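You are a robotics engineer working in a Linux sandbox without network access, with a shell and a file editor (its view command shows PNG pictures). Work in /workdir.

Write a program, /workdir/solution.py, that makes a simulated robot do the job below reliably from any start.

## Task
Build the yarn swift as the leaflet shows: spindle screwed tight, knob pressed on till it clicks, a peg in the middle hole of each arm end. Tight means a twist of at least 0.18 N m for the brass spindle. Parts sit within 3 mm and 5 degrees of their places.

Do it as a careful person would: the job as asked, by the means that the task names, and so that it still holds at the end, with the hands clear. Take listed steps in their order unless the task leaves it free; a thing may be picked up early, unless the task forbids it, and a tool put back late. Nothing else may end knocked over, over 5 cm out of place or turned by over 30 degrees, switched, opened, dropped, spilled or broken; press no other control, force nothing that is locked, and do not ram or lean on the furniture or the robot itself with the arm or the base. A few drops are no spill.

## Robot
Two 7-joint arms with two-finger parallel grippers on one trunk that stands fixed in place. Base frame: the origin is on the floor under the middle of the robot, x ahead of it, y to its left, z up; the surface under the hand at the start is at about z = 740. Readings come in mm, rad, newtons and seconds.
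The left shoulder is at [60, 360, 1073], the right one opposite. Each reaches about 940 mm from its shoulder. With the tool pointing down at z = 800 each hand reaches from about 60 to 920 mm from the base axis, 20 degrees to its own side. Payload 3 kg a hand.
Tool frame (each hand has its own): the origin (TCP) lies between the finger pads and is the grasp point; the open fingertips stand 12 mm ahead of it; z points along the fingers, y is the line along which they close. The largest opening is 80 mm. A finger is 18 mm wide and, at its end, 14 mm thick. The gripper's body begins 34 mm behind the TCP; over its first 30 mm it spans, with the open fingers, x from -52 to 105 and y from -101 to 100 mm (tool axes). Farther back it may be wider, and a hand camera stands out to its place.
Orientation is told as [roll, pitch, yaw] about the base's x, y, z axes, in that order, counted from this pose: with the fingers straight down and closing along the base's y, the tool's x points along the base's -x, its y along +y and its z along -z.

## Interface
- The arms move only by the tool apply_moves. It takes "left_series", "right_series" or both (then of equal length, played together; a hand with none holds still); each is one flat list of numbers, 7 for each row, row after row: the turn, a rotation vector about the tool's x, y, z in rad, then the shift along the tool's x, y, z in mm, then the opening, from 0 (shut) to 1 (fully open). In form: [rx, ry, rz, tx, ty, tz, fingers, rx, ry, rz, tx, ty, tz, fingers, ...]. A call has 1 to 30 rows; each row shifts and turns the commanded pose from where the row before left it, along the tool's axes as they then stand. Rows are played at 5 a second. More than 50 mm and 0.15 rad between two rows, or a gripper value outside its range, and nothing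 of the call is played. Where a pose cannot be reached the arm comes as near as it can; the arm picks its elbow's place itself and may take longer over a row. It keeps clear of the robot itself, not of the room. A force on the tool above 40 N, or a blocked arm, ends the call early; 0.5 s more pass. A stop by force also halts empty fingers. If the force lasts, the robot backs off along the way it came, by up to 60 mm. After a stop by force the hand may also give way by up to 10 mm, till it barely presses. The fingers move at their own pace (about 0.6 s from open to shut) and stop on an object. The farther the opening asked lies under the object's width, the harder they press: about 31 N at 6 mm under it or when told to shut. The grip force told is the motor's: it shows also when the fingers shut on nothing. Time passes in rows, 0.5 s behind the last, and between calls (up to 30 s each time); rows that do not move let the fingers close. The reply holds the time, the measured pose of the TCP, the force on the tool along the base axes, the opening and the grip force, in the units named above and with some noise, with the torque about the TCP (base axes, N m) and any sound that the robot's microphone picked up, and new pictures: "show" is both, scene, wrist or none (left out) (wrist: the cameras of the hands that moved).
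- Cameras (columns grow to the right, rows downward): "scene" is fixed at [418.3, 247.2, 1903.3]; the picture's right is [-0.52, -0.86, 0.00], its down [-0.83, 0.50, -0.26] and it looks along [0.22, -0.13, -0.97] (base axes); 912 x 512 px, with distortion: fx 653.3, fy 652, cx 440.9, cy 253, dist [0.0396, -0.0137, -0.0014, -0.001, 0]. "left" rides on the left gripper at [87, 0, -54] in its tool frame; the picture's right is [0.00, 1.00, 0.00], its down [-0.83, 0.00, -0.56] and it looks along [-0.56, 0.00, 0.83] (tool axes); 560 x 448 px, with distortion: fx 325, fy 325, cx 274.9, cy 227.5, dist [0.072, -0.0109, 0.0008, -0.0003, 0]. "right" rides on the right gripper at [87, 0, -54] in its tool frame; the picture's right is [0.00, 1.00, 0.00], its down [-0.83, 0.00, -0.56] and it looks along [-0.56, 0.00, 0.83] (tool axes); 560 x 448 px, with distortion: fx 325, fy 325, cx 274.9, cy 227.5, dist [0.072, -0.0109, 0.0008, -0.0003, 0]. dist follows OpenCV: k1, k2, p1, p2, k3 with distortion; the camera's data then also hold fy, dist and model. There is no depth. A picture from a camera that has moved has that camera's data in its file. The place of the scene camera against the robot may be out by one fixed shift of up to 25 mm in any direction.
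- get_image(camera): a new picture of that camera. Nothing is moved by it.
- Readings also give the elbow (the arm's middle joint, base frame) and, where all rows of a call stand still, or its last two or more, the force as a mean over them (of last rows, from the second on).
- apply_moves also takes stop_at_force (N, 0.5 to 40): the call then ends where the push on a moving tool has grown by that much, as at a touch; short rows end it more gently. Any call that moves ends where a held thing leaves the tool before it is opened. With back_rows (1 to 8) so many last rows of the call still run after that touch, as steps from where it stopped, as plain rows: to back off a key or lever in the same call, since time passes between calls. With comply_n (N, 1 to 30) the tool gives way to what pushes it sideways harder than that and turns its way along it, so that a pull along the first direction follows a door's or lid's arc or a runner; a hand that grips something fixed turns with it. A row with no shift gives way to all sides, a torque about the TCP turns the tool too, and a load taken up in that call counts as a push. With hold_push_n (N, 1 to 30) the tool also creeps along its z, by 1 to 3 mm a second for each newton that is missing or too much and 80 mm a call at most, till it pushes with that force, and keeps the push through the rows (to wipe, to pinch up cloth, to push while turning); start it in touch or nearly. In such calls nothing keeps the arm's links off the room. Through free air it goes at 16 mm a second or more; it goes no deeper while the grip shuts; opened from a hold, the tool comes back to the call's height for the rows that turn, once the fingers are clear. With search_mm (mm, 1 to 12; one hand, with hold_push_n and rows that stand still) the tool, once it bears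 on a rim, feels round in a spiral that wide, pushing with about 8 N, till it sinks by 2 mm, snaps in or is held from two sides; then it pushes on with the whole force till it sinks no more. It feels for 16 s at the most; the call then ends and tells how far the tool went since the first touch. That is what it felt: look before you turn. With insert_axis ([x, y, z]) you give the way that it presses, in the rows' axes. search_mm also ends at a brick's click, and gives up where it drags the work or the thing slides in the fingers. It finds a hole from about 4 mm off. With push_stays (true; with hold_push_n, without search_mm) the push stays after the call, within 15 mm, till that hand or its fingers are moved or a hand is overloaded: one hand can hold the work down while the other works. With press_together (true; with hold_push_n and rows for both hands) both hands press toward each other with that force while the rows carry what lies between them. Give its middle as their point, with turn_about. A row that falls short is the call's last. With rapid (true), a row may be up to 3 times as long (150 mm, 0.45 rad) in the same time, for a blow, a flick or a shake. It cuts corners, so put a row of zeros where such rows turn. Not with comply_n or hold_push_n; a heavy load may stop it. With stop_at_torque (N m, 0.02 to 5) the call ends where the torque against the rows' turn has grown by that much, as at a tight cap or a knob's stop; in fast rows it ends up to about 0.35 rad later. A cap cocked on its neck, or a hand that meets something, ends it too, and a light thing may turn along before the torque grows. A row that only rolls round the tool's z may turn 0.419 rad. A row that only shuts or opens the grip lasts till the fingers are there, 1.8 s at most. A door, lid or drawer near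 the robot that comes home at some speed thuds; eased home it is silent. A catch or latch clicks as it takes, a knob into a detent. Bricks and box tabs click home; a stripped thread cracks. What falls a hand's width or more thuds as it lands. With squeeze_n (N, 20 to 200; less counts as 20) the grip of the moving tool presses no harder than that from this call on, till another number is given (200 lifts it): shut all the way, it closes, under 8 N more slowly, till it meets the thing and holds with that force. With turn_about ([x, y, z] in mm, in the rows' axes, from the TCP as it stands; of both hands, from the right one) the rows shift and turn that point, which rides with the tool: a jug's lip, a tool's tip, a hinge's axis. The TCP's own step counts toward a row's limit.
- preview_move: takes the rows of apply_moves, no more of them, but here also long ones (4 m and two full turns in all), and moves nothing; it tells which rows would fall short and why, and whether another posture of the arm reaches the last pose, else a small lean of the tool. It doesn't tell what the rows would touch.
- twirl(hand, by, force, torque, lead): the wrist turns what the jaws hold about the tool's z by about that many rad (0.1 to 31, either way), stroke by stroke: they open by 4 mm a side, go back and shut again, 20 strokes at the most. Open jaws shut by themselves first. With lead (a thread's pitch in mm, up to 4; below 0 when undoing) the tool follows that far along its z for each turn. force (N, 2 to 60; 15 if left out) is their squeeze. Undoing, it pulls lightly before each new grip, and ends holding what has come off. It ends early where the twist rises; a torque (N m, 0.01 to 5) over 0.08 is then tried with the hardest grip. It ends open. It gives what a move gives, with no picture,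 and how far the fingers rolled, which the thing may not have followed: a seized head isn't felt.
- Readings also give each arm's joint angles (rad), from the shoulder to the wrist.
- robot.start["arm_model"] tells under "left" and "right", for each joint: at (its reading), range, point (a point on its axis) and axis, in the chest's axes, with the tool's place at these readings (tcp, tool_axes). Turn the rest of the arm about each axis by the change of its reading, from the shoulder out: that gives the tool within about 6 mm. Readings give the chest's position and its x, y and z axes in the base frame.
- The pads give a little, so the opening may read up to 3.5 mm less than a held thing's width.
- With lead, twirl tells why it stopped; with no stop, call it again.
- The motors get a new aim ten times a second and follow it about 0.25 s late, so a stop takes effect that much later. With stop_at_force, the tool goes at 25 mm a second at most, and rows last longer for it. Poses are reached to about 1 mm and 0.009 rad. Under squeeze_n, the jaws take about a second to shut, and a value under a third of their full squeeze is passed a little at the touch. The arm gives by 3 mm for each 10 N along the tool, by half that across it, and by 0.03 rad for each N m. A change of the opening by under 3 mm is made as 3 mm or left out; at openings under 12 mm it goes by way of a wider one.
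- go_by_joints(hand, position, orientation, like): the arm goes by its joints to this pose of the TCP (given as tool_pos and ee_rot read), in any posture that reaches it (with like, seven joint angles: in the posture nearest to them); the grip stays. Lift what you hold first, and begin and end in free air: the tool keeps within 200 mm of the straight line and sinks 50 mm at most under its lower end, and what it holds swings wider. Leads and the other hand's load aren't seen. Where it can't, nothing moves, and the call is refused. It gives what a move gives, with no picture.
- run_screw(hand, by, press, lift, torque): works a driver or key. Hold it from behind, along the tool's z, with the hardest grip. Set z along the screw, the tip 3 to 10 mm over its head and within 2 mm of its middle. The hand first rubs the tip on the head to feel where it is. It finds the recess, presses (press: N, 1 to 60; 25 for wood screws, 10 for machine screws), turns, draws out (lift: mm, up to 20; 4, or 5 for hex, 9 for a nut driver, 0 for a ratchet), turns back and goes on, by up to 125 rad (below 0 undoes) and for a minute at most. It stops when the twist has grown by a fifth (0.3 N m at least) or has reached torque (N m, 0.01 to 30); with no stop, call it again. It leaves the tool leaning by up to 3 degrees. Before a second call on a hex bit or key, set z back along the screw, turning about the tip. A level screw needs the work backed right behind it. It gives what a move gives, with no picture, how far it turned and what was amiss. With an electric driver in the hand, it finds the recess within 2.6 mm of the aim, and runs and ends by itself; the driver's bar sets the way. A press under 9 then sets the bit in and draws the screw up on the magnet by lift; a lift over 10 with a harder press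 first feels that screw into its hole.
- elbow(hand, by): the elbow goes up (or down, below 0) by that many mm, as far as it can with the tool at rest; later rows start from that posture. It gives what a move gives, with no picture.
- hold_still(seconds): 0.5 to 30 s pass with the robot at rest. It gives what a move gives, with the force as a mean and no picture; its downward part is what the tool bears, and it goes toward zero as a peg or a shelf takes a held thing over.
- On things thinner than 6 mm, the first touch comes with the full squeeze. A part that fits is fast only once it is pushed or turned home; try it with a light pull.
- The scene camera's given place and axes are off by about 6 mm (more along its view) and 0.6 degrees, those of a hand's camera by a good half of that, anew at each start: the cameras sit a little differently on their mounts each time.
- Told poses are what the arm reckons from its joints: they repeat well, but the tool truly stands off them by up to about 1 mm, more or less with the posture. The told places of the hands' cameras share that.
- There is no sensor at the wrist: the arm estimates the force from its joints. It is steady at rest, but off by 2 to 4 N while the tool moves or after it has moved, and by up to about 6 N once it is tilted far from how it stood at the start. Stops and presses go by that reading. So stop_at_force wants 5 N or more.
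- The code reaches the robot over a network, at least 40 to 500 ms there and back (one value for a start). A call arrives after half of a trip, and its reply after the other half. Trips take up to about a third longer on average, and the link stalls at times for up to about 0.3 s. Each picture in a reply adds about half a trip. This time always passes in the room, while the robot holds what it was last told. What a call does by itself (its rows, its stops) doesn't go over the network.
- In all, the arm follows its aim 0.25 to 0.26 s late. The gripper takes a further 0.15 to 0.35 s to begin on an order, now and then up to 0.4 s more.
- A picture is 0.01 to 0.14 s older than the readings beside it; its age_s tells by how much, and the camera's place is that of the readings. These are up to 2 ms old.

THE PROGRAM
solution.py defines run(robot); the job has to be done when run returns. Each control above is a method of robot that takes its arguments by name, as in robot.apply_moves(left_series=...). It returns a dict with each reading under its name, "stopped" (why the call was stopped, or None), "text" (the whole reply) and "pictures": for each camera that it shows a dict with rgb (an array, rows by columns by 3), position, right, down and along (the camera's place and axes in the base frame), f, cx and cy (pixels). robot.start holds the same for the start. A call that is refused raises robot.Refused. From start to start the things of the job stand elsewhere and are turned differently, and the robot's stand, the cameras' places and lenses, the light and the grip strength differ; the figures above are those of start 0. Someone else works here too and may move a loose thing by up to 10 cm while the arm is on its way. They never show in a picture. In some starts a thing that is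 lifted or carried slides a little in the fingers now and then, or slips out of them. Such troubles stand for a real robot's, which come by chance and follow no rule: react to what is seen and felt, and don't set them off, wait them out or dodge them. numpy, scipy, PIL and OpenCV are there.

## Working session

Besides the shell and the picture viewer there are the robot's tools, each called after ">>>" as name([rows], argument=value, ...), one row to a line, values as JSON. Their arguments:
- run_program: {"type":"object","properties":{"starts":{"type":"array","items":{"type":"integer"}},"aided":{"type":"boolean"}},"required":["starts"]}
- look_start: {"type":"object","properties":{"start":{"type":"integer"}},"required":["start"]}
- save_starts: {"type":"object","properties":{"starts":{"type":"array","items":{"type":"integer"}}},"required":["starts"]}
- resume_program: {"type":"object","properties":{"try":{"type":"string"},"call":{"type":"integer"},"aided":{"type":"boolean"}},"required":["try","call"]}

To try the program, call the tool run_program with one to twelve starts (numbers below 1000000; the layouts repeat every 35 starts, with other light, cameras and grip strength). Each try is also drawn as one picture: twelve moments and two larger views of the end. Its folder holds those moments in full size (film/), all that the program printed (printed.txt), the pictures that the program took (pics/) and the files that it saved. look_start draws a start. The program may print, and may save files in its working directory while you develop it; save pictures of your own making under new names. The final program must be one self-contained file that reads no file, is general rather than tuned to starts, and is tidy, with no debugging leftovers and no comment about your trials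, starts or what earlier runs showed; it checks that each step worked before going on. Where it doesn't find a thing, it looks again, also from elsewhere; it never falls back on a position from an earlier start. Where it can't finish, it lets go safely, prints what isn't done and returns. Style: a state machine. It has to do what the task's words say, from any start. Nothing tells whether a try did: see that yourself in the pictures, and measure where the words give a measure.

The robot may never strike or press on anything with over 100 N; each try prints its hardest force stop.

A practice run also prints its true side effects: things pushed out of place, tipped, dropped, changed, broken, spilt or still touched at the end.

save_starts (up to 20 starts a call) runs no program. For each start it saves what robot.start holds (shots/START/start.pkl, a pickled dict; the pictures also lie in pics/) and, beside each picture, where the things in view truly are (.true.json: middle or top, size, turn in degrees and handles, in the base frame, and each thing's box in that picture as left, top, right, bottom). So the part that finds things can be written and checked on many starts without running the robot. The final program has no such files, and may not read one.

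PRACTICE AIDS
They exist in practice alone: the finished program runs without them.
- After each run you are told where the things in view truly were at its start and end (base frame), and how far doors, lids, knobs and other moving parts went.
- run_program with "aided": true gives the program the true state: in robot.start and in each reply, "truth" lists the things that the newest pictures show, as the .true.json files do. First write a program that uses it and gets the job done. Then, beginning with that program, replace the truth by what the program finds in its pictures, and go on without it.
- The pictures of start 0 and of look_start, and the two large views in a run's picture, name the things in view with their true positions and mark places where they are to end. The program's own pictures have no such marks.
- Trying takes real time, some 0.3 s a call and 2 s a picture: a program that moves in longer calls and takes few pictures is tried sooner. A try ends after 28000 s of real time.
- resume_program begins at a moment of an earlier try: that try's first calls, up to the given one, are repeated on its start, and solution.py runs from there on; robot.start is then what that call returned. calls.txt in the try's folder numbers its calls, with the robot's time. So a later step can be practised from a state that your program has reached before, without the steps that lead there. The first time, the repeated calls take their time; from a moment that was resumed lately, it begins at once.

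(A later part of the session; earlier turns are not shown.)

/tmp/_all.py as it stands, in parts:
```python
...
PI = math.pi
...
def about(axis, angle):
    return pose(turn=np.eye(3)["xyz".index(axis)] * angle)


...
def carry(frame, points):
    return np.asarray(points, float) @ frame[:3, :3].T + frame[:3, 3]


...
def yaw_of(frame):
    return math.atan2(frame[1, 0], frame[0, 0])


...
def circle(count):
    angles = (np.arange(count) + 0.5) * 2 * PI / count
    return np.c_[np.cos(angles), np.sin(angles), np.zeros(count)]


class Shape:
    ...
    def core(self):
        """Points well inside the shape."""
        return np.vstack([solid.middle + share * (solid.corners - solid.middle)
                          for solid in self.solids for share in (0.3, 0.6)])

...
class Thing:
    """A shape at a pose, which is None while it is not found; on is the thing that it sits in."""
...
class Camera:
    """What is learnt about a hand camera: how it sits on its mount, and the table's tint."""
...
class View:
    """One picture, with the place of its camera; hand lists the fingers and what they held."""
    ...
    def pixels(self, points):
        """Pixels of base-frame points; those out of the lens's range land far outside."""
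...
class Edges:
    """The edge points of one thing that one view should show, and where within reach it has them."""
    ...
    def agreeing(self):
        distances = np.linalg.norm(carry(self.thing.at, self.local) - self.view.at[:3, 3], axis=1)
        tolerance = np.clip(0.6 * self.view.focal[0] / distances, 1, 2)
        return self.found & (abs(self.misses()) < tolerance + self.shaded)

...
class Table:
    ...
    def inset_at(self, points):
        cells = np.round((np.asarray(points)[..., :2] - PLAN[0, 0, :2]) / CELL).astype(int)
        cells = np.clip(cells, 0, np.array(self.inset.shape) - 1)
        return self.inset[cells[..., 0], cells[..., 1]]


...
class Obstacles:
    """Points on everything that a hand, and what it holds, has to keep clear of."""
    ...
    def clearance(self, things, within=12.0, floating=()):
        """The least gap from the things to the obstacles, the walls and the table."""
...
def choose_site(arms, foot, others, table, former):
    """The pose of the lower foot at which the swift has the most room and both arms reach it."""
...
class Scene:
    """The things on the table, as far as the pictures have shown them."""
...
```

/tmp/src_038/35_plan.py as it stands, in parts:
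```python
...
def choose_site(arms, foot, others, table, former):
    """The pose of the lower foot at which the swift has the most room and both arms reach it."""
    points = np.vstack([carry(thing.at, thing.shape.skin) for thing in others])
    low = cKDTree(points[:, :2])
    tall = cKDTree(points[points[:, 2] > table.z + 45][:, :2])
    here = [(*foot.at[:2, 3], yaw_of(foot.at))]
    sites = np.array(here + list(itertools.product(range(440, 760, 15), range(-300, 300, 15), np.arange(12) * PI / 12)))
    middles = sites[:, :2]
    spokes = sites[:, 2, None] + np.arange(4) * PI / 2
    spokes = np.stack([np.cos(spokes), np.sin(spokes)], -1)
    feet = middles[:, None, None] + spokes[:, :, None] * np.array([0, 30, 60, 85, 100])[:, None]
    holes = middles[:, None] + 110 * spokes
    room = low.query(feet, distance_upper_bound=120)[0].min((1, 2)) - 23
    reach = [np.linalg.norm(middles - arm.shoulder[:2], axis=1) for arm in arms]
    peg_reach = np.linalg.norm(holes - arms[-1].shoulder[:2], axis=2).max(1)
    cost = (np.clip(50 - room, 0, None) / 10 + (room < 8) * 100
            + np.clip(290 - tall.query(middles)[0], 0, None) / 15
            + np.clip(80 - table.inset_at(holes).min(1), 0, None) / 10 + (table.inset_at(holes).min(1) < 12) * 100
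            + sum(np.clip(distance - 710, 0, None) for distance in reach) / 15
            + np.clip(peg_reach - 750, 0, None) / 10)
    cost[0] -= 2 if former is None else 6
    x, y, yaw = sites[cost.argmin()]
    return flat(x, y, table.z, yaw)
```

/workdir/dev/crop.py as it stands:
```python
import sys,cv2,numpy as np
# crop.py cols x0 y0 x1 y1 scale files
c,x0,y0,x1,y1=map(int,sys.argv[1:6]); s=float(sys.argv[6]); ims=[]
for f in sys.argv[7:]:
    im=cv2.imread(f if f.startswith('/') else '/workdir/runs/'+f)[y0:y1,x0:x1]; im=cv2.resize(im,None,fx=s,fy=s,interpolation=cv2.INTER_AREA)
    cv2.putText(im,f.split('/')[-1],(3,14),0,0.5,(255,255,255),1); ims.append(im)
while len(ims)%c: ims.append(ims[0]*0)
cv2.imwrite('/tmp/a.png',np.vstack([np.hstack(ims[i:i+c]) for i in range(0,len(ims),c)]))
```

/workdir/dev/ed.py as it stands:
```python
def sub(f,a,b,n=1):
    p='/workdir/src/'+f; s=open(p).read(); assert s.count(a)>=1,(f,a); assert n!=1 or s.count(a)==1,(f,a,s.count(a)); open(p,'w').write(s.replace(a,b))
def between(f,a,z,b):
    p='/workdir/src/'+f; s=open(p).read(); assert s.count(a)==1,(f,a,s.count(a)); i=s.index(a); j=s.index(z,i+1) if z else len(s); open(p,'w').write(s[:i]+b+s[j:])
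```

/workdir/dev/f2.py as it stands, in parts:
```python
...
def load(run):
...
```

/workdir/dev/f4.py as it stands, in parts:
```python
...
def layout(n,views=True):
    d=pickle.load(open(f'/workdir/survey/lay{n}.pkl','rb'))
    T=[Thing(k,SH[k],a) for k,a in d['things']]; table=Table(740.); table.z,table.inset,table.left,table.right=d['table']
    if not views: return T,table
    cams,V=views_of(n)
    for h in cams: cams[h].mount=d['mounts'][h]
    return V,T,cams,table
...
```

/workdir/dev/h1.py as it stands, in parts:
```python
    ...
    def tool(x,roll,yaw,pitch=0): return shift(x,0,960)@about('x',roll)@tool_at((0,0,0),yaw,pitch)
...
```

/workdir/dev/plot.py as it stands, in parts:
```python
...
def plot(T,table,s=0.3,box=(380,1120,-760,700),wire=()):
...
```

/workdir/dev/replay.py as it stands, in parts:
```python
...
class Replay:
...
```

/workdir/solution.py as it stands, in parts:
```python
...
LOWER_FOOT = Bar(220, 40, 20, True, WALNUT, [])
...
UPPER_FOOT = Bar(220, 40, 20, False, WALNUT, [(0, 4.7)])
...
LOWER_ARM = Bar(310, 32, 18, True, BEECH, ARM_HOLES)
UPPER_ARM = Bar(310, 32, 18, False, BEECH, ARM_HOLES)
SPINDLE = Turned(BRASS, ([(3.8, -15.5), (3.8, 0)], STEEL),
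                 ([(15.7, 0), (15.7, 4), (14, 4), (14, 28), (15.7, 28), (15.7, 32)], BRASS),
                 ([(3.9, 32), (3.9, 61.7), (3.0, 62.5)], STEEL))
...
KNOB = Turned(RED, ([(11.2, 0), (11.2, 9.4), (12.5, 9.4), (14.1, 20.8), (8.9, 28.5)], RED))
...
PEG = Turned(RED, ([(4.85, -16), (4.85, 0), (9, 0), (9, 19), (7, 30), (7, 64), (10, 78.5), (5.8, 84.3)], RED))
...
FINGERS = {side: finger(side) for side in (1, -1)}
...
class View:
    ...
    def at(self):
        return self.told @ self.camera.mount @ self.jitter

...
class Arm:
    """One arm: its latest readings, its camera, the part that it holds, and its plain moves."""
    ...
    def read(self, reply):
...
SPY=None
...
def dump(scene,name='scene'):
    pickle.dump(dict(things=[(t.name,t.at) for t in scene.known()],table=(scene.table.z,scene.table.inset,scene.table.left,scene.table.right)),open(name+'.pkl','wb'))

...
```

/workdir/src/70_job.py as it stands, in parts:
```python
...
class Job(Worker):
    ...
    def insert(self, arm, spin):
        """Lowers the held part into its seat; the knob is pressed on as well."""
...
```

View /tmp/a.png

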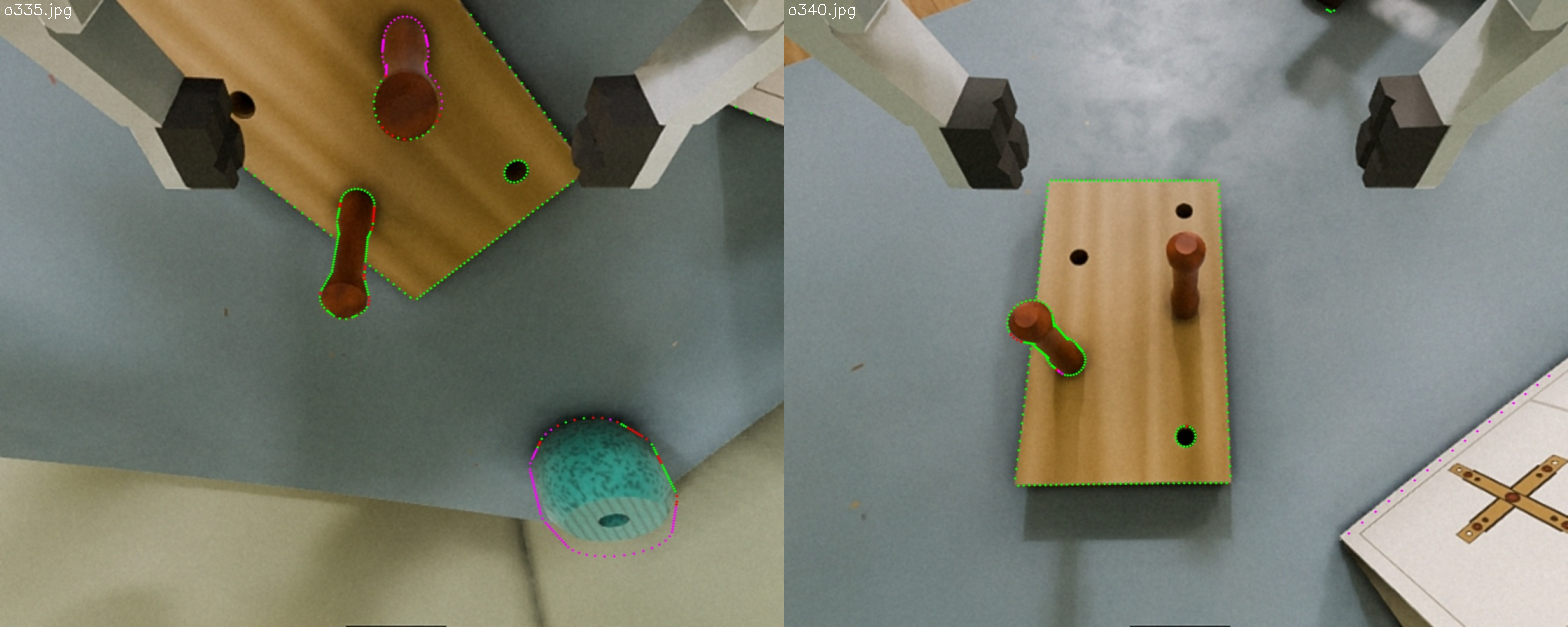

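```bash
cd /workdir/dev; grep -B2 'track peg False' ../runs/039_start18[78]/log.txt ../runs/039_start19[23]/log.txt | grep pic | cut -c1-80;  grep -B3 'track upper foot False' ../runs/039_start19[036]/log.txt | grep pic | cut -c1-80 | head -20; grep -B3 'track lower arm False' ../runs/039_start196/log.txt | grep pic | cut -c1-80 | head
```

```text
../runs/039_start187/log.txt-#251 pic 52 left
../runs/039_start187/log.txt-#268 pic 60 right
../runs/039_start188/log.txt-#238 pic 48 left
../runs/039_start192/log.txt-#259 pic 56 right
../runs/039_start193/log.txt-#300 pic 66 right
../runs/039_start190/log.txt-#79 pic 24 right
../runs/039_start190/log.txt-#104 pic 32 right
../runs/039_start190/log.txt-#128 pic 40 right
../runs/039_start190/log.txt-#153 pic 48 right
../runs/039_start190/log.txt-#178 pic 56 right
../runs/039_start190/log.txt-#202 pic 64 right
../runs/039_start190/log.txt-#227 pic 72 right
../runs/039_start190/log.txt-#252 pic 80 right
../runs/039_start193/log.txt-#145 pic 28 right
../runs/039_start193/log.txt-#150 pic 31 right
#326 pic 73 right
```

```bash
cd /workdir/dev; python crop.py 3 0 0 1120 896 0.5 039_start187/o251.jpg 039_start187/o268.jpg 039_start188/o238.jpg 039_start192/o259.jpg 039_start193/o300.jpg 039_start190/o104.jpg
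```

```text
(no output)
```

View /tmp/a.png

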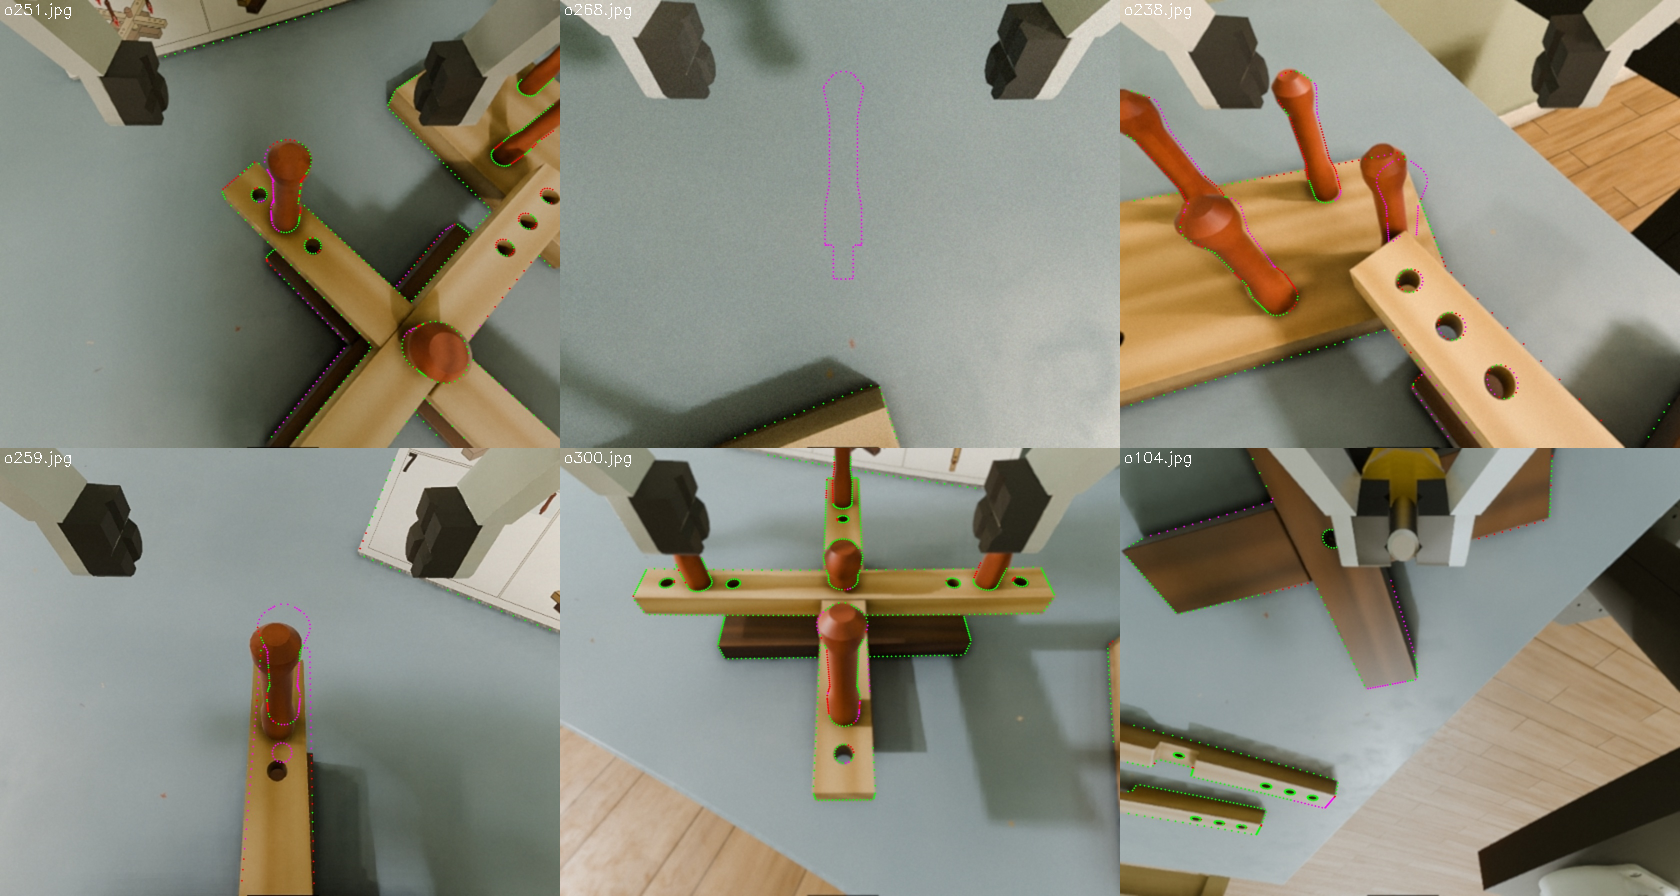

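```bash
cd /workdir/dev; cat replay.py; cat c1.py; cat c2.py; ls ../runs/039_start187 | grep -v jpg; ls ../runs/039_start187/pics | head -5; du -sh ../runs
```

```text
"""replay(run, upto) -> namespace of the current build, after replaying a recorded try"""
import pickle,os,sys,glob,cv2,numpy as np,traceback
class End(BaseException): pass
class Replay:
    class Refused(Exception): pass
    def __init__(s,d,upto):
        s.d=d; s.R=[]; s.n=0; s.upto=upto
        with open(d+'/replies.pkl','rb') as f:
            try:
                while True: s.R.append(pickle.load(f))
            except EOFError: pass
        s.files={k:sorted(glob.glob(f'{d}/pics/*_{k}.png'),key=lambda f:int(os.path.basename(f).split('_')[0])) for k in ('left','right','scene')}
        s.start=s.get(0)
    def get(s,n):
        r=s.R[n]
        if 'refused' in r: raise s.Refused(r['refused'])
        for k,p in r['pictures'].items(): p['rgb']=cv2.imread(s.files[k].pop(0))[:,:,::-1]
        return r
    def __getattr__(s,k):
        def g(**kw):
            s.n+=1
            if s.n>=len(s.R) or s.n>s.upto: raise End()
            r=s.get(s.n)
            if (k=='get_image')!=('left_tool_pos' not in r): print('diverged at',s.n); raise End()
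            return r
        return g
def replay(run,upto=10**6,patch=None):
    d=os.path.abspath('/workdir/runs/'+run); os.makedirs('/tmp/rp',exist_ok=True); os.chdir('/tmp/rp')
    src=''.join(open(f).read() for f in sorted(glob.glob('/workdir/src/[0-9]*.py')))+open('/workdir/dev/harness.py').read()
    open('/tmp/rp/sol.py','w').write(src); ns={'__name__':'sol'}; exec(compile(src,'/tmp/rp/sol.py','exec'),ns)
    if patch: patch(ns)
    try: ns['run'](Replay(d,upto))
    except End: pass
    return ns
# collects the in-hand views of a recorded try
import sys,replay as R,pickle,numpy as np,os,glob,re
run=sys.argv[1]; D=[]
d='/workdir/runs/'+run; w='/tmp/rp_'+run; os.makedirs(w,exist_ok=True); os.chdir(w)
L=open(d+'/log.txt').read().split('\n'); i=[k for k,l in enumerate(L) if l.startswith('== on_screw') or 'out of reach' in l][0]
upto=int([l for l in L[:i] if l.startswith('#')][-1].split()[0][1:])
ns={'__name__':'sol'}; exec(compile(open(d+'/solution.py').read(),'sol','exec'),ns); ns['overlay']=ns['print']=lambda *a:None
tl=ns['Scene'].track_load; last={}
def f(s,arm,view):
    if last.get('g') is not arm.hold: last.update(g=arm.hold,a=arm.in_hand.copy(),k=ns['SPY'].n)
    D.append(dict(n=ns['SPY'].n,grip=last['k'],name=arm.load.name,tool=arm.tool.copy(),anchor=last['a'],width=arm.width,rgb=view.rgb.astype('uint8'),told=view.told,focal=view.focal,centre=view.centre,lens=view.lens,mount=view.camera.mount,tint=view.camera.table_tint,known=[(t.name,t.at.copy()) for t in s.known()],gw=arm.hold.grasp.width))
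    r=tl(s,arm,view); D[-1]['used']=arm.in_hand.copy(); return r
ns['Scene'].track_load=f
try: ns['run'](R.Replay(d,upto))
except R.End: pass
finally: pickle.dump(D,open('/tmp/ih_'+run+'.pkl','wb')); print(run,len(D))
# experiments on the collected in-hand views
import glob,pickle,numpy as np,sys,os
os.chdir('/tmp'); ns={'__name__':'s'}
exec(compile(''.join(open(f).read() for f in sorted(glob.glob('/workdir/src/[0-9]*.py'))),'sol','exec'),ns); globals().update(ns)
def load(pat='*'):
    for f in sorted(glob.glob(f'/tmp/ih_{pat}.pkl')):
        for d in pickle.load(open(f,'rb')):
            sc=Scene(); names={}
            for t in (sc.leaflet,sc.yarn,sc.block,*sc.parts): names.setdefault(t.name,[]).append(t)
            part=names[d['name']].pop()
            for n,at in d['known']: names[n].pop().at=at
            cam=Camera(); cam.mount=d['mount']; cam.table_tint=d['tint']
            v=View(dict(rgb=d['rgb'],f=d['focal'][0],fy=d['focal'][1],cx=d['centre'][0],cy=d['centre'][1],dist=d['lens'],position=d['told'][:3,3],right=d['told'][:3,0],down=d['told'][:3,1],along=d['told'][:3,2]),cam,fingers_at(d['tool'],d['width']))
            part.at=d['tool']@d['anchor']; part.held=True
            yield f[8:-4],d,sc,part,v
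calls.txt
film
film.png
log.txt
pics
printed.txt
replies.pkl
scene.pkl
solution.py
000_left.json
000_left.png
000_right.json
000_right.png
000_scene.json
4.3G	../runs
```

```bash
cd /workdir/dev; ./ctx 039_start187 'not seen where' 1 14 40 170 | grep -v '^#'; echo; ./ctx 039_start188 'is not where' 1 300 30 150 | grep -v '^#' | grep -e == -e track -e find -e plan | head -90
```

```text
 load peg 0.74 d(tool) [-0.02 1.05 0.06] [-0.02 -0.01 -0.01]
 track lower arm True 0.93/131 sup 0.9 vague 0.19 d [ 0.27 0.27 -0.08] [0. 0. 0.11]
 load peg 0.59 d(tool) [ 0. -0. 0.15] [-0.01 0.02 -0. ]
 LOWER peg in 1 [ 0.2 -0.8 -1.8]
 track peg False 0.32/112 sup 0.26 vague 0.13 d [0. 0. 0.] [ 0. 0. -0.]
!! the peg is not seen where it was put
== on_recover peg
== on_search peg
 track block True 0.97/260 sup 0.97 vague 0.29 d [ 0.16 -0.06 0. ] [ 0. 0. -0.02]
 track peg True 0.84/233 sup 0.82 vague 0.2 d [-0.01 -0.01 -0.04] [ 0.14 -0.02 0.03]
 track upper arm True 0.88/539 sup 0.83 vague 0.07 d [-0.41 -0.24 -0.1 ] [ 0. 0. -0.28]
 track knob True 0.92/174 sup 0.88 vague 0.12 d [0.03 0.01 0.12] [-0.01 -0.02 -0. ]
 find peg None
 track block True 0.97/335 sup 0.97 vague 0.18 d [ 0.11 -0.01 0. ] [0. 0. 0.03]
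 track peg True 0.74/323 sup 0.64 vague 0.12 d [-0.07 -0.12 -0.08] [-0.03 -0.03 -0.06]
 track peg True 0.91/121 sup 0.88 vague 0.61 d [ 0.09 -0.11 -0.03] [ 0.1 -0.06 0.05]
 track upper arm True 0.89/630 sup 0.84 vague 0.06 d [-0.23 -0.15 -0.18] [ 0. 0. -0.01]
 track knob True 0.92/174 sup 0.88 vague 0.12 d [0.34 0.21 0.23] [0.01 0.05 0.01]
 find peg None
 track block True 0.98/337 sup 0.98 vague 0.09 d [-0.39 0.15 0. ] [ 0. 0. -0.07]
 track peg True 0.92/179 sup 0.9 vague 0.25 d [ 0.08 -0.04 -0.03] [0.01 0.01 0.13]
 track peg False 0.61/283 sup 0.49 vague 0.06 d [0. 0. 0.] [-0. -0. -0.]
 track peg True 0.84/154 sup 0.83 vague 0.16 d [-0.19 -0.24 -0.03] [ 0.08 -0.08 -0.07]
 track upper arm True 0.89/630 sup 0.84 vague 0.06 d [-0.22 -0.14 -0.17] [ 0. 0. -0.01]
 track knob True 0.91/174 sup 0.9 vague 0.09 d [0.31 0.19 0.26] [-0. 0.11 -0.04]
 find peg [ 622. -232. 749. 70. 68. -71.] None 0.63/41
 find peg [668. -45. 764. 0. 0. 56.] block 0.58/284
== on_choose peg
== on_pick peg
 plan peg r(-7,51|w14 l29 g10 c6) > r(-7,51|w14 l60 g10 c7)
 track peg False 0.00/128 sup 0.0 vague 0.1 d [0. 0. 0.] [ 0. -0. 0.]
!! the peg is not where it was
== on_recover peg
== on_search peg
 track block True 0.97/328 sup 0.96 vague 0.12 d [-0.05 0.24 0. ] [ 0. 0. -0.09]

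 find lower foot [741. 160. 740. 0. 0. 23.] None 0.62/540
 find upper foot [691. 357. 740. 0. 0. 168.] None 0.55/501
 find lower arm [674. 450. 740. 0. 0. 178.] None 0.64/769
 find upper arm [604. 546. 740. 0. 0. 174.] None 0.68/674
 find lower foot [738. 162. 740. 0. 0. 22.] None 0.98/540
 find upper foot [691. 355. 740. 0. 0. 168.] None 0.94/501
 find lower arm [673. 448. 740. 0. 0. 178.] None 0.99/774
 find upper arm [604. 544. 740. 0. 0. 174.] None 0.97/676
 find knob [ 577. -308. 740. 0. 0. 33.] None 0.91/170
 find spindle [ 756. -180. 756. -40. 84. 40.] None 0.70/336
 find spindle [ 756. -180. 756. -40. 83. 40.] None 0.68/350
== on_choose
== on_pick lower foot
 plan lower foot l(34,14|w40 l0 g10 c0) ~ l(34,14|w40 l0 g10 c0)
 track lower foot True 0.97/146 sup 0.95 vague 0.08 d [-0.13 0.64 0. ] [ 0. 0. -0.05]
== on_place lower foot
 plan lower foot l(34,14|w40 l0 g10 c0) ~ l(34,14|w40 l0 g10 c0)
 track lower foot True 0.97/146 sup 0.95 vague 0.08 d [ 0.49 -0.94 0. ] [ 0. 0. -0.26]
== on_choose lower foot
== on_pick upper foot
 plan upper foot l(34,14|w40 l0 g10 c0) > l(34,14|w40 l0 g6 c1)
 track upper foot True 0.95/98 sup 0.94 vague 0.11 d [0.32 0.27 0. ] [ 0. 0. -0.04]
== on_place upper foot
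 plan upper foot l(34,14|w40 l0 g10 c0) > l(34,14|w40 l0 g6 c1)
 track lower foot True 0.78/71 sup 0.62 vague 0.08 d [0.61 0. 0. ] [0. 0. 0.17]
 track upper foot True 0.94/81 sup 0.94 vague 0.11 d [-0.22 0.01 0. ] [0. 0. 0.04]
== on_choose upper foot
== on_pick spindle
 plan spindle r(-6,52|w8 l0 g6 c4) ~ r(-6,52|w8 l0 g10 c3)
 track spindle True 0.70/123 sup 0.63 vague 0.07 d [0.45 0.2 0. ] [-0.41 -0. 0. ]
== on_place spindle
 plan spindle r(-6,52|w8 l0 g6 c4) ~ r(-6,52|w8 l0 g10 c3)
 track spindle True 0.81/128 sup 0.79 vague 0.07 d [2.45 0.92 0. ] [ 0.25 0. -0. ]
== on_choose spindle
== on_pick spindle
 plan spindle r(3,49|w8 l15 g10 c2) > r(3,49|w8 l75 g10 c4)
 track spindle True 0.80/111 sup 0.66 vague 0.11 d [ 1.28 -0.52 0. ] [-0.07 -0. -0. ]
== on_place spindle
 plan spindle r(3,49|w8 l15 g10 c2) > r(3,49|w8 l75 g10 c4)
 track upper foot True 0.68/76 sup 0.54 vague 0.15 d [-1.68 0.82 0. ] [ 0. 0. -0.22]
 track spindle True 0.79/70 sup 0.61 vague 0.11 d [-0.42 -0.64 0.05] [0. 0. 0.16]
 track upper foot True 0.91/52 sup 0.91 vague 0.32 d [-0.06 -0.06 0. ] [0. 0. 0.07]
== on_choose spindle
== on_screw lower foot
 track upper foot True 0.91/122 sup 0.9 vague 0.1 d [ 0.48 -1.5 0. ] [0. 0. 0.18]
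 find spindle [574. 103. 766. 0. 0. -44.] upper foot 0.76/105
 track upper foot True 0.92/103 sup 0.91 vague 0.11 d [ 0.76 -0.02 0. ] [ 0. 0. -33.98]
== on_choose spindle
== on_pick lower arm
 plan lower arm l(30,14|w32 l0 g10 c0) > l(30,14|w32 l0 g10 c0)
 track lower arm True 0.98/202 sup 0.97 vague 0.1 d [0.91 0.06 0. ] [ 0. 0. -0.01]
== on_place lower arm
 plan lower arm l(30,14|w32 l0 g10 c0) > l(30,14|w32 l0 g10 c0)
 track spindle True 0.80/69 sup 0.79 vague 0.08 d [-0.42 -0.34 0.35] [ 0. 0. -0.07]
 track lower arm True 0.92/195 sup 0.91 vague 0.11 d [0.2 0.1 0.44] [0. 0. 0.11]
== on_choose lower arm
== on_pick upper arm
 plan upper arm l(30,14|w32 l0 g10 c0) > l(30,14|w32 l0 g6 c1)
 track upper arm True 0.97/150 sup 0.97 vague 0.1 d [ 0.47 -0.09 0. ] [0. 0. 0.]
== on_place upper arm
 plan upper arm l(30,14|w32 l0 g10 c0) > l(30,14|w32 l0 g6 c1)
 track lower arm True 0.92/106 sup 0.93 vague 0.08 d [ 0.88 -0.17 0.37] [0. 0. 0.14]
 track upper arm True 0.85/105 sup 0.81 vague 0.11 d [ 0.57 -0.91 0.22] [0. 0. 0.03]
 track lower arm True 0.90/138 sup 0.9 vague 0.08 d [-0.01 0.01 0. ] [ 0. 0. -0.]
== on_choose upper arm
== on_pick knob
 plan knob r(0,17|w28 l0 g10 c0) > r(0,17|w28 l0 g10 c0)
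 track knob True 0.91/59 sup 0.89 vague 0.14 d [0.84 0.3 0. ] [ 0. 0. -0.]
== on_place knob
 plan knob r(0,17|w28 l0 g10 c0) > r(0,17|w28 l0 g10 c0)
 track upper arm True 0.92/175 sup 0.87 vague 0.07 d [-1.12 0.89 -0.2 ] [ 0. 0. -0.04]
 track knob True 0.77/59 sup 0.75 vague 0.14 d [ 0.34 0.17 -0.2 ] [-0.02 0. -0.04]
 track upper arm True 0.97/201 sup 0.97 vague 0.07 d [0. 0.03 0.01] [ 0. 0. -0.]
== on_choose knob
== on_pick peg
 plan peg l(0,57|w14 l0 g10 c3) > l(0,57|w14 l0 g10 c0)
 track peg False 0.03/64 sup 0.02 vague 0.15 d [0. 0. 0.] [0. 0. 0.]
== on_recover peg
== on_search peg
 track block True 0.86/395 sup 0.78 vague 0.08 d [-0.01 -0.11 0. ] [0. 0. 0.18]
 track peg True 0.76/315 sup 0.74 vague 0.1 d [ 0.03 -0.05 0.04] [-0.03 -0.01 -0.04]
 track peg True 0.70/332 sup 0.59 vague 0.06 d [ 0.09 -0.03 -0.02] [-0.01 -0.09 -0.02]
 track peg True 0.79/299 sup 0.74 vague 0.1 d [ 0.1 -0.09 -0. ] [-0.07 -0.15 -0.01]
 track upper arm True 0.80/299 sup 0.69 vague 0.22 d [0.2 0.04 0.17] [0. 0. 0.29]
 track knob True 0.86/73 sup 0.84 vague 0.23 d [-0.11 0.14 0.46] [ 0.13 -0.06 -0.37]
 find peg None
 track block True 0.79/461 sup 0.78 vague 0.08 d [-0.25 -0.34 0. ] [ 0. 0. -0.25]
 track peg True 0.78/336 sup 0.67 vague 0.07 d [ 0.64 -0.03 0.1 ] [-0.23 0.22 0.03]
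 track peg True 0.52/342 sup 0.49 vague 0.06 d [-0.61 0.25 0.32] [0.13 0.5 0.04]
 track peg True 0.72/349 sup 0.66 vague 0.09 d [ 0.06 -0.05 0.02] [ 0.04 -0.29 0.07]
```

```bash
cd /workdir/dev; cat > rec.py <<'EOF'


# ======== records the vision calls
_CASES=open('cases.pkl','wb'); _SHAPES={v:k for k,v in dict(LOWER_FOOT=LOWER_FOOT,UPPER_FOOT=UPPER_FOOT,LOWER_ARM=LOWER_ARM,UPPER_ARM=UPPER_ARM,SPINDLE=SPINDLE,KNOB=KNOB,PEG=PEG,F1=FINGERS[1],F2=FINGERS[-1]).items()}
_COUNT=Counter(); _vi=Arm.view_in
def vi(s,reply):
    v=_vi(s,reply); v.tag=(s.name,_COUNT[s.name]); _COUNT[s.name]+=1; return v
Arm.view_in=vi
def _all(s): return [s.leaflet,s.yarn,s.block,*s.parts]
def _case(kind,s,thing,views,**more):
    T=_all(s)
    return dict(kind=kind,n=SPY.n,z=s.table.z,thing=T.index(thing),things=[(None if t.at is None else t.at.copy(),T.index(t.on) if t.on else None,t.held) for t in T],
      views=[dict(tag=v.tag,told=v.told,mount=v.camera.mount.copy(),tint=v.camera.table_tint,jitter=v.jitter.copy(),focal=v.focal,centre=v.centre,lens=v.lens,hand=[(_SHAPES[h.shape],h.at.copy()) for h in v.hand]) for v in views],**more)
def _rec(name):
    f=getattr(Scene,name)
    def g(s,thing,views,*a,**k):
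        c=_case(name,s,thing.load if name=='track_load' else thing,[views] if name=='track_load' else views,a=a,k=k)
        if name=='track_load': c.update(tool=thing.tool.copy())
        c['r']=f(s,thing,views,*a,**k); c['after']=[None if t.at is None else t.at.copy() for t in _all(s)]
        pickle.dump(c,_CASES); _CASES.flush(); return c['r']
    setattr(Scene,name,g)
for _n in ('track','find','track_load'): _rec(_n)
EOF
cat > c5.py <<'EOF'
# replays a try with its own program and records the vision calls
import sys,replay as R,os,re,shutil
run=sys.argv[1]; d='/workdir/runs/'+run; w='/tmp/rp_'+run; os.makedirs(w,exist_ok=True); os.chdir(w)
ns={'__name__':'sol'}; exec(compile(open(d+'/solution.py').read()+open('/workdir/dev/rec.py').read(),'sol','exec'),ns); ns['overlay']=ns['print']=lambda *a:None
try: ns['run'](R.Replay(d,int(sys.argv[2]) if len(sys.argv)>2 else 10**6))
except R.End: pass
finally: shutil.copy('cases.pkl',d); print(run,ns['SPY'].n)
EOF
export OMP_NUM_THREADS=1; (printf '%s\n' "039_start148 349" "039_start187 290" "039_start188 260" "039_start190 130" "039_start192 300" "039_start193" "039_start196" | xargs -P2 -L1 python c5.py > /tmp/c5.log 2>&1 &) ; cat p1.py | head -70
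```

```text
from plot import *
class A:
    def __init__(s,n,y,r): s.name=n; s.shoulder=np.array([60,y,1073.]); s.roll_range=np.array(r); s.side=np.sign(y)
arms=[A('L',360,(-2.077,3.648)),A('R',-360,(-3.648,2.077))]
def desc(h):
    g=h.grasp.tool; return '%s(%.0f,%.0f|w%.0f l%.0f g%.0f c%.0f s%.0f)'%(h.arm.name,g[0,3],g[2,3],h.grasp.width,np.degrees(math.acos(-h.tool[2,2]-1e-9)),h.gap,h.cost,Posture(h.arm,h.tool).stretch[0])
def sim(n):
    t0=time.time()
    T,table=layout(n,False); d={t.name:t for t in T}; table.z=740.
    for t in T:
        if t.name!='peg' and t.name!='spindle': t.at[2,3]=740
    if 'yarn' in d and d['yarn'].at[0,3]<900: T.remove(d['yarn'])
    sp=d['spindle']
    if tilt_of(sp.at)>1: sp.at[2,3]=755.7
    if n==0: sp.at=flat(844,-78,740,np.radians(-95))@SPINDLE.rests[0].at
    if n in(23,): sp.at=sp.at@END_FOR_END@about('z',0)
    site=choose_site(arms,d['lower foot'],[t for t in T if t is not d['lower foot']],table,None)
    ghosts=[Thing('g',LOWER_ARM,site),Thing('g',LOWER_ARM,site@about('z',PI/2))]
    im=plot(T,table,0.26,(380,1050,-720,680),ghosts)
    goals=[(d['lower foot'],site),(d['upper foot'],site@about('z',PI/2)),(sp,site@shift(z=25)),(d['lower arm'],site@shift(z=52)),(d['upper arm'],site@flat(0,0,52,PI/2)),(d['knob'],site@shift(z=70))]
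    goals+=[(p,site@about('z',k*PI/2)@shift(110,0,70)) for k,p in enumerate([t for t in T if t.name=='peg'])]
    log=[]
    for t,g in goals:
        if apart(t.at,g)[0]<1: continue
        for leg in range(4):
            O=[o for o in T if o is not t]
            p=plan_carry(arms,t,g,Obstacles(O,table),Obstacles(O+ghosts,table))
            if p is None: log.append('**FAIL %s %d**'%(t.name,len(holds(list(itertools.product(arms,t.shape.far_grasps)),t.shape,t.at,Obstacles(O,table),np.arange(-4,5)/10)))); break
            if p[2] is not g or max(p[0].cost,p[1].cost)>8: log.append(t.name[0]+t.name[6:7]+':'+desc(p[0])+('>' if p[2] is g else '~'))
            t.at=p[2]
            if p[2] is g: break
        t.at=g
    print(n,'%.0fs'%(time.time()-t0),*log,flush=True)
    cv2.putText(im,str(n),(3,18),0,0.6,(255,255,255),2); cv2.imwrite(f'/tmp/site{n:02d}.png',im)
if __name__=='__main__':
    for n in sys.argv[1:]: sim(int(n))
```

```bash
cd /workdir/dev; cat plot.py | head -50; cat > p5.py <<'EOF'
from p1 import *
ims=[]
for n in map(int,sys.argv[1:]) if len(sys.argv)>1 else range(35):
    T,table=layout(n,False); d={t.name:t for t in T}; table.z=740.
    for t in T:
        if t.name!='peg' and t.name!='spindle': t.at[2,3]=740
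    if 'yarn' in d and d['yarn'].at[0,3]<900: T.remove(d['yarn'])
    O=[t for t in T if t is not d['lower foot']]
    site=choose_site(arms,d['lower foot'],O,table,None)
    P={t.name+str(i):carry(t.at,t.shape.skin) for i,t in enumerate(O)}
    tall=min((np.linalg.norm(p[p[:,2]>785][:,:2]-site[:2,3],axis=1).min(),k) for k,p in P.items() if (p[:,2]>785).any())
    feet=[Thing('g',LOWER_FOOT,site),Thing('g',LOWER_FOOT,site@about('z',PI/2))]
    swept=[Thing('g',LOWER_FOOT,site@about('z',-a+b)) for a in (0.2,0.4,0.6) for b in (0,PI/2)]
    ob=Obstacles(O,table)
    print(n,site[:2,3].round(),round(np.degrees(yaw_of(site))),'tall %.0f %s'%tall,'feet %.0f swept %.0f'%(ob.clearance(feet,80,feet),ob.clearance(swept,80,swept)),'inset %.0f'%table.inset_at(site[:3,3]))
    im=plot(T,table,0.33,(380,1050,-720,680),[Thing('g',LOWER_ARM,site),Thing('g',LOWER_ARM,site@about('z',PI/2))]); cv2.putText(im,str(n),(3,18),0,0.6,(255,255,255),2); cv2.imwrite(f'/tmp/site{n:02d}.png',im)
EOF
OMP_NUM_THREADS=1 python p5.py
```

```text
from f4 import *
COL={BEECH:(120,190,230),WALNUT:(30,60,110),RED:(30,30,220),BRASS:(0,220,255),STEEL:(255,255,255),PAPER:(230,230,230),YARN:(160,160,0),RUBBER:(0,0,0),PLASTIC:(255,0,255)}
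def plot(T,table,s=0.3,box=(380,1120,-760,700),wire=()):
    x0,x1,y0,y1=box; P=lambda p:np.c_[(y1-p[:,1])*s,(x1-p[:,0])*s]
    X,Y=np.meshgrid(np.arange(x1,x0,-1/s),np.arange(y1,y0,-1/s),indexing='ij')
    im=np.where(table.inset_at(np.dstack([X,Y]))[...,None]>0,np.uint8([130,115,100]),np.uint8([40,40,40])).copy()
    for sy in (360,-360):
        for r in (785,880): cv2.circle(im,tuple(P(np.array([[60,sy]]))[0].astype(int)),int(r*s),(90,90,90),1)
    for t in sorted(T,key=lambda t:t.at[2,3]):
        for so in t.shape.solids: cv2.fillConvexPoly(im,cv2.convexHull((P(carry(t.at,so.corners))*16).astype(np.int32)),COL[so.stuff],cv2.LINE_AA,4)
    for t in wire:
        for so in t.shape.solids: cv2.polylines(im,[cv2.convexHull((P(carry(t.at,so.corners))*16).astype(np.int32))],True,(0,255,0),1,cv2.LINE_AA,4)
    return im
if __name__=='__main__':
    ims=[]
    for n in range(35):
        T,table=layout(n,False); c=T[-1].at[:3,3]
        im=plot(T,table,0.85,(c[0]-190,c[0]+120,c[1]-155,c[1]+155)); cv2.putText(im,'%d d%.0f'%(n,math.hypot(c[0]-60,c[1]+360)),(3,18),0,0.6,(255,255,255),2); ims.append(im[:260,:260])
    mont(ims,'/tmp/a.png',7,0)
0 [ 530. -270.] 45 tall 215 peg4 feet 53 swept 44 inset 100
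1 [665. -15.] 75 tall 266 peg2 feet 47 swept 47 inset 180
2 [665.   0.] 45 tall 155 peg5 feet 33 swept 23 inset 135
3 [620.  45.] 75 tall 200 peg3 feet 62 swept 62 inset 180
4 [590.  15.] 45 tall 221 peg2 feet 44 swept 59 inset 155
5 [515.  90.] 45 tall 216 peg3 feet 80 swept 75 inset 89
6 [665.   0.] 45 tall 277 peg3 feet 80 swept 80 inset 135
7 [575.  60.] 45 tall 160 peg3 feet 35 swept 26 inset 144
8 [590. 105.] 105 tall 305 peg3 feet 15 swept -9 inset 155
9 [575.  60.] 45 tall 233 peg5 feet 52 swept 54 inset 143
10 [590. 120.] 45 tall 160 peg3 feet 41 swept 23 inset 106
11 [635.  45.] 45 tall 167 peg3 feet 44 swept 33 inset 103
12 [560. 105.] 45 tall 166 peg3 feet 27 swept 32 inset 126
13 [590. 105.] 45 tall 151 peg3 feet 42 swept 18 inset 155
14 [566.  81.] 33 tall 288 peg3 feet 54 swept 49 inset 129
15 [635.  30.] 45 tall 273 peg5 feet 40 swept 35 inset 152
16 [656.  29.] 119 tall 192 peg5 feet 54 swept 52 inset 172
17 [590.   0.] 45 tall 309 peg5 feet 41 swept 40 inset 160
18 [605. -90.] 45 tall 241 peg5 feet 35 swept 28 inset 166
19 [620.  15.] 75 tall 235 peg3 feet 51 swept 50 inset 186
20 [575.  30.] 45 tall 274 peg5 feet 74 swept 80 inset 143
21 [635. -60.] 60 tall 279 peg2 feet 33 swept 11 inset 106
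22 [635.   0.] 45 tall 168 peg3 feet 40 swept 33 inset 155
23 [545.  60.] 45 tall 274 peg5 feet 48 swept 58 inset 115
24 [575. 135.] 45 tall 161 peg3 feet 42 swept 29 inset 92
25 [635. -60.] 45 tall 160 peg5 feet 34 swept 27 inset 152
26 [575. 120.] 45 tall 174 peg5 feet 35 swept 25 inset 143
27 [635.   0.] 45 tall 246 peg3 feet 48 swept 49 inset 155
28 [620. -30.] 45 tall 248 peg2 feet 66 swept 55 inset 89
29 [635.  45.] 45 tall 236 peg5 feet 41 swept 36 inset 149
30 [575.  30.] 45 tall 239 peg3 feet 80 swept 56 inset 92
31 [530. 105.] 45 tall 184 peg5 feet 45 swept 43 inset 95
32 [530.  75.] 45 tall 234 peg2 feet 54 swept 40 inset 97
33 [620.  30.] 45 tall 274 peg5 feet 41 swept 30 inset 89
34 [530.  90.] 45 tall 202 peg2 feet 59 swept 58 inset 97
```

```bash
cd /workdir/dev; cat > /tmp/e1.py <<'EOF'
import sys; sys.path.insert(0,'/workdir/dev')
from ed import *
sub('35_plan.py','''            + np.clip(290 - tall.query(middles)[0], 0, None) / 15
''','''            + np.interp(tall.query(middles)[0], (0, 165, 190, 290), (100, 20, 6.7, 0))
''')
EOF
python /tmp/e1.py; OMP_NUM_THREADS=1 python p5.py 2 7 10 11 12 13 22 24 25 26 31 16 3; python - <<'EOF'
import cv2,numpy as np
ims=[cv2.imread(f'/tmp/site{n:02d}.png') for n in (2,7,10,11,12,13,22,24,25,26,31,8)]
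cv2.imwrite('/tmp/a.png',np.vstack([np.hstack(ims[i:i+3]) for i in range(0,12,3)]))
EOF
cat /tmp/c5.log
```

```text
2 [650.  45.] 0 tall 202 peg3 feet 38 swept 5 inset 120
7 [575.  90.] 45 tall 190 peg3 feet 26 swept 21 inset 143
10 [575. 150.] 45 tall 193 peg3 feet 44 swept 49 inset 92
11 [620.  75.] 45 tall 197 peg3 feet 80 swept 56 inset 89
12 [560. 135.] 15 tall 195 peg3 feet 42 swept -9 inset 126
13 [530. 135.] 45 tall 190 peg3 feet 53 swept 47 inset 97
22 [650.  30.] 60 tall 201 peg3 feet 36 swept 26 inset 169
24 [575. 165.] 45 tall 191 peg3 feet 22 swept 12 inset 92
25 [635. -30.] 45 tall 190 peg5 feet 15 swept 2 inset 152
26 [575. 135.] 45 tall 189 peg5 feet 24 swept 14 inset 143
31 [530. 120.] 45 tall 197 peg5 feet 55 swept 32 inset 95
16 [656.  29.] 119 tall 192 peg5 feet 54 swept 52 inset 172
3 [620.  45.] 75 tall 200 peg3 feet 62 swept 62 inset 180
```

View /tmp/a.png

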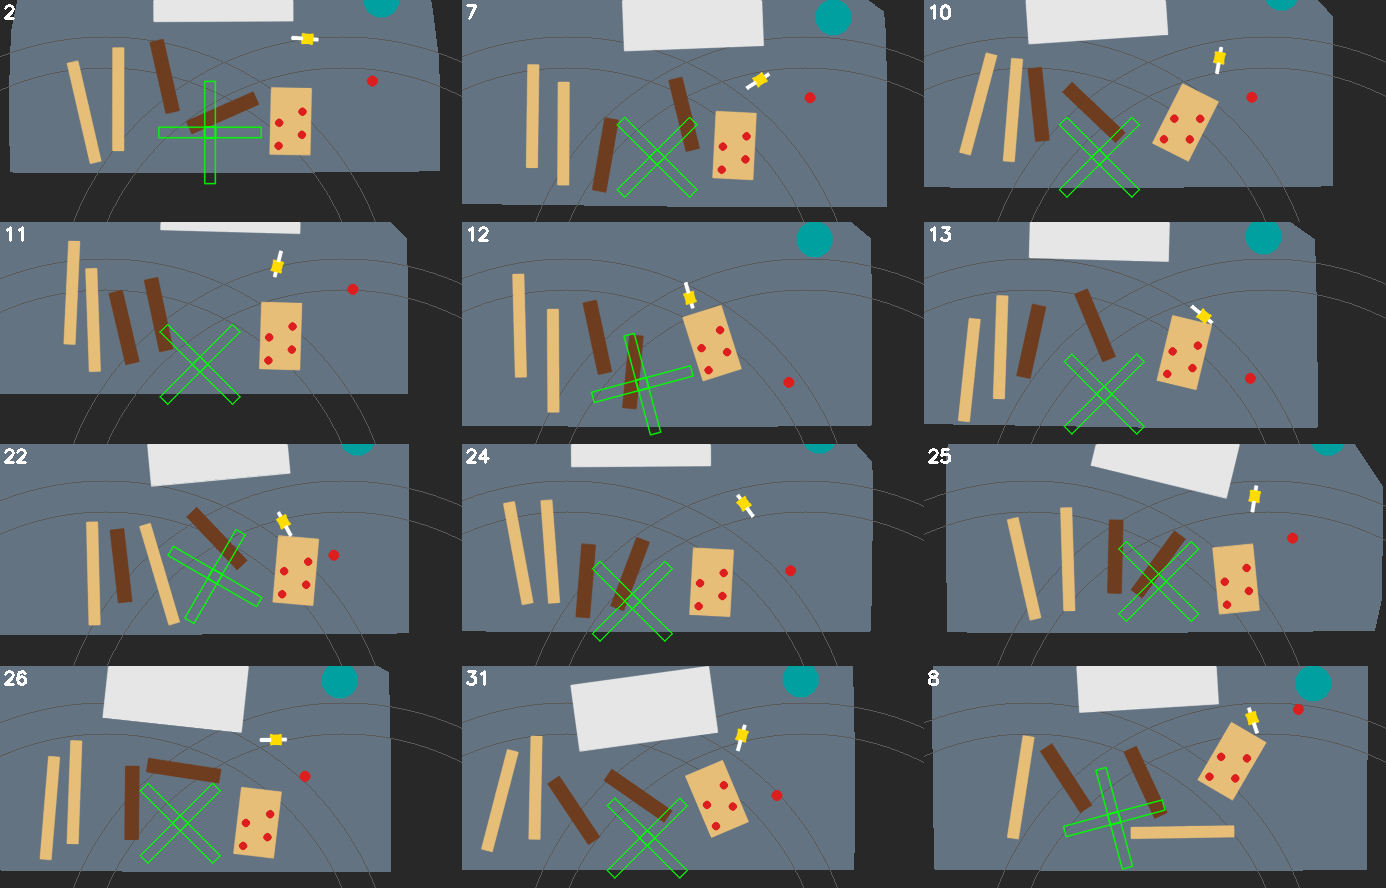

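```bash
cd /workdir/dev; cat > c6.py <<'EOF'
# experiments on recorded vision calls
import glob,pickle,numpy as np,sys,os,cv2,functools
SRC=os.environ.get('SRC','/workdir/src')
_ns={'__name__':'s'}
exec(compile(''.join(open(f).read() for f in sorted(glob.glob(SRC+'/[0-9]*.py'))),'sol','exec'),_ns); globals().update({k:v for k,v in _ns.items() if not k.startswith('__')})
np.set_printoptions(suppress=True,linewidth=200,precision=2)
SH=dict(F1=FINGERS[1],F2=FINGERS[-1])
@functools.lru_cache(None)
def files(run,k): return sorted(glob.glob(f'/workdir/runs/{run}/pics/*_{k}.png'),key=lambda f:int(os.path.basename(f).split('_')[0]))
@functools.lru_cache(8)
def cases(run):
    out=[]
    with open(f'/workdir/runs/{run}/cases.pkl','rb') as f:
        try:
            while True: out.append(pickle.load(f))
        except (EOFError,pickle.UnpicklingError): pass
    return out
def runs(pat='*'): return [f.split('/')[-2] for f in sorted(glob.glob(f'/workdir/runs/{pat}/cases.pkl'))]
def alls(s): return [s.leaflet,s.yarn,s.block,*s.parts]
def build(run,c):
    sc=Scene(); T=alls(sc)
    z,sc.table.inset,sc.table.left,sc.table.right=pickle.load(open(f'/workdir/runs/{run}/scene.pkl','rb'))['table']; sc.table.z=c['z']
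    for t,(at,on,held) in zip(T,c['things']): t.at,t.on,t.held=None if at is None else at.copy(),None if on is None else T[on],held
    V=[]
    for d in c['views']:
        cam=Camera(); cam.mount=d['mount']; cam.table_tint=d['tint']; k,i=d['tag']; t=d['told']
        v=View(dict(rgb=cv2.imread(files(run,k)[i])[:,:,::-1],f=d['focal'][0],fy=d['focal'][1],cx=d['centre'][0],cy=d['centre'][1],dist=d['lens'],position=t[:3,3],right=t[:3,0],down=t[:3,1],along=t[:3,2]),cam,[Thing('h',SH.get(n) or _ns[n],at) for n,at in d['hand']])
        v.jitter=d['jitter']; V.append(v)
    return sc,T[c['thing']],V
def get(run,n,kind='track',i=0): return build(run,[c for c in cases(run) if c['n']==n and c['kind']==kind][i])
def overlay(view,things,scene,around=None,size=90,scale=4):
    im=cv2.resize(view.rgb.astype(np.uint8)[:,:,::-1],None,fx=scale,fy=scale,interpolation=cv2.INTER_CUBIC)
    for t in things:
        e=Edges(view,t,scene,2)
        for p,ok,f in zip(view.pixels(carry(t.at,e.local)),e.agreeing(),e.found):
            cv2.circle(im,tuple(int(round(x)) for x in ((p+.5)*scale-.5)*16),18,(0,255,0) if ok else (0,255,255) if f else (255,0,255),-1,cv2.LINE_AA,4)
    if around is not None:
        c=(view.pixels(around)*scale).astype(int); r=int(size*scale); im=np.pad(im,((r,r),(r,r),(0,0))); c=np.clip(c,0,(560*scale,448*scale)); im=im[c[1]:c[1]+2*r,c[0]:c[0]+2*r]
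    return np.ascontiguousarray(im[::-1,::-1])
def mid(t): return carry(t.at,t.shape.core.mean(0))
def mont(ims,cols):
    ims=ims+[ims[0]*0]*(-len(ims)%cols); cv2.imwrite('/tmp/a.png',np.vstack([np.hstack(ims[i:i+cols]) for i in range(0,len(ims),cols)]))
EOF
sleep 200; cat /tmp/c5.log
```

```text
039_start187 291
039_start148 350
039_start190 131
039_start188 261
039_start192 301
039_start193 313
039_start196 352
```

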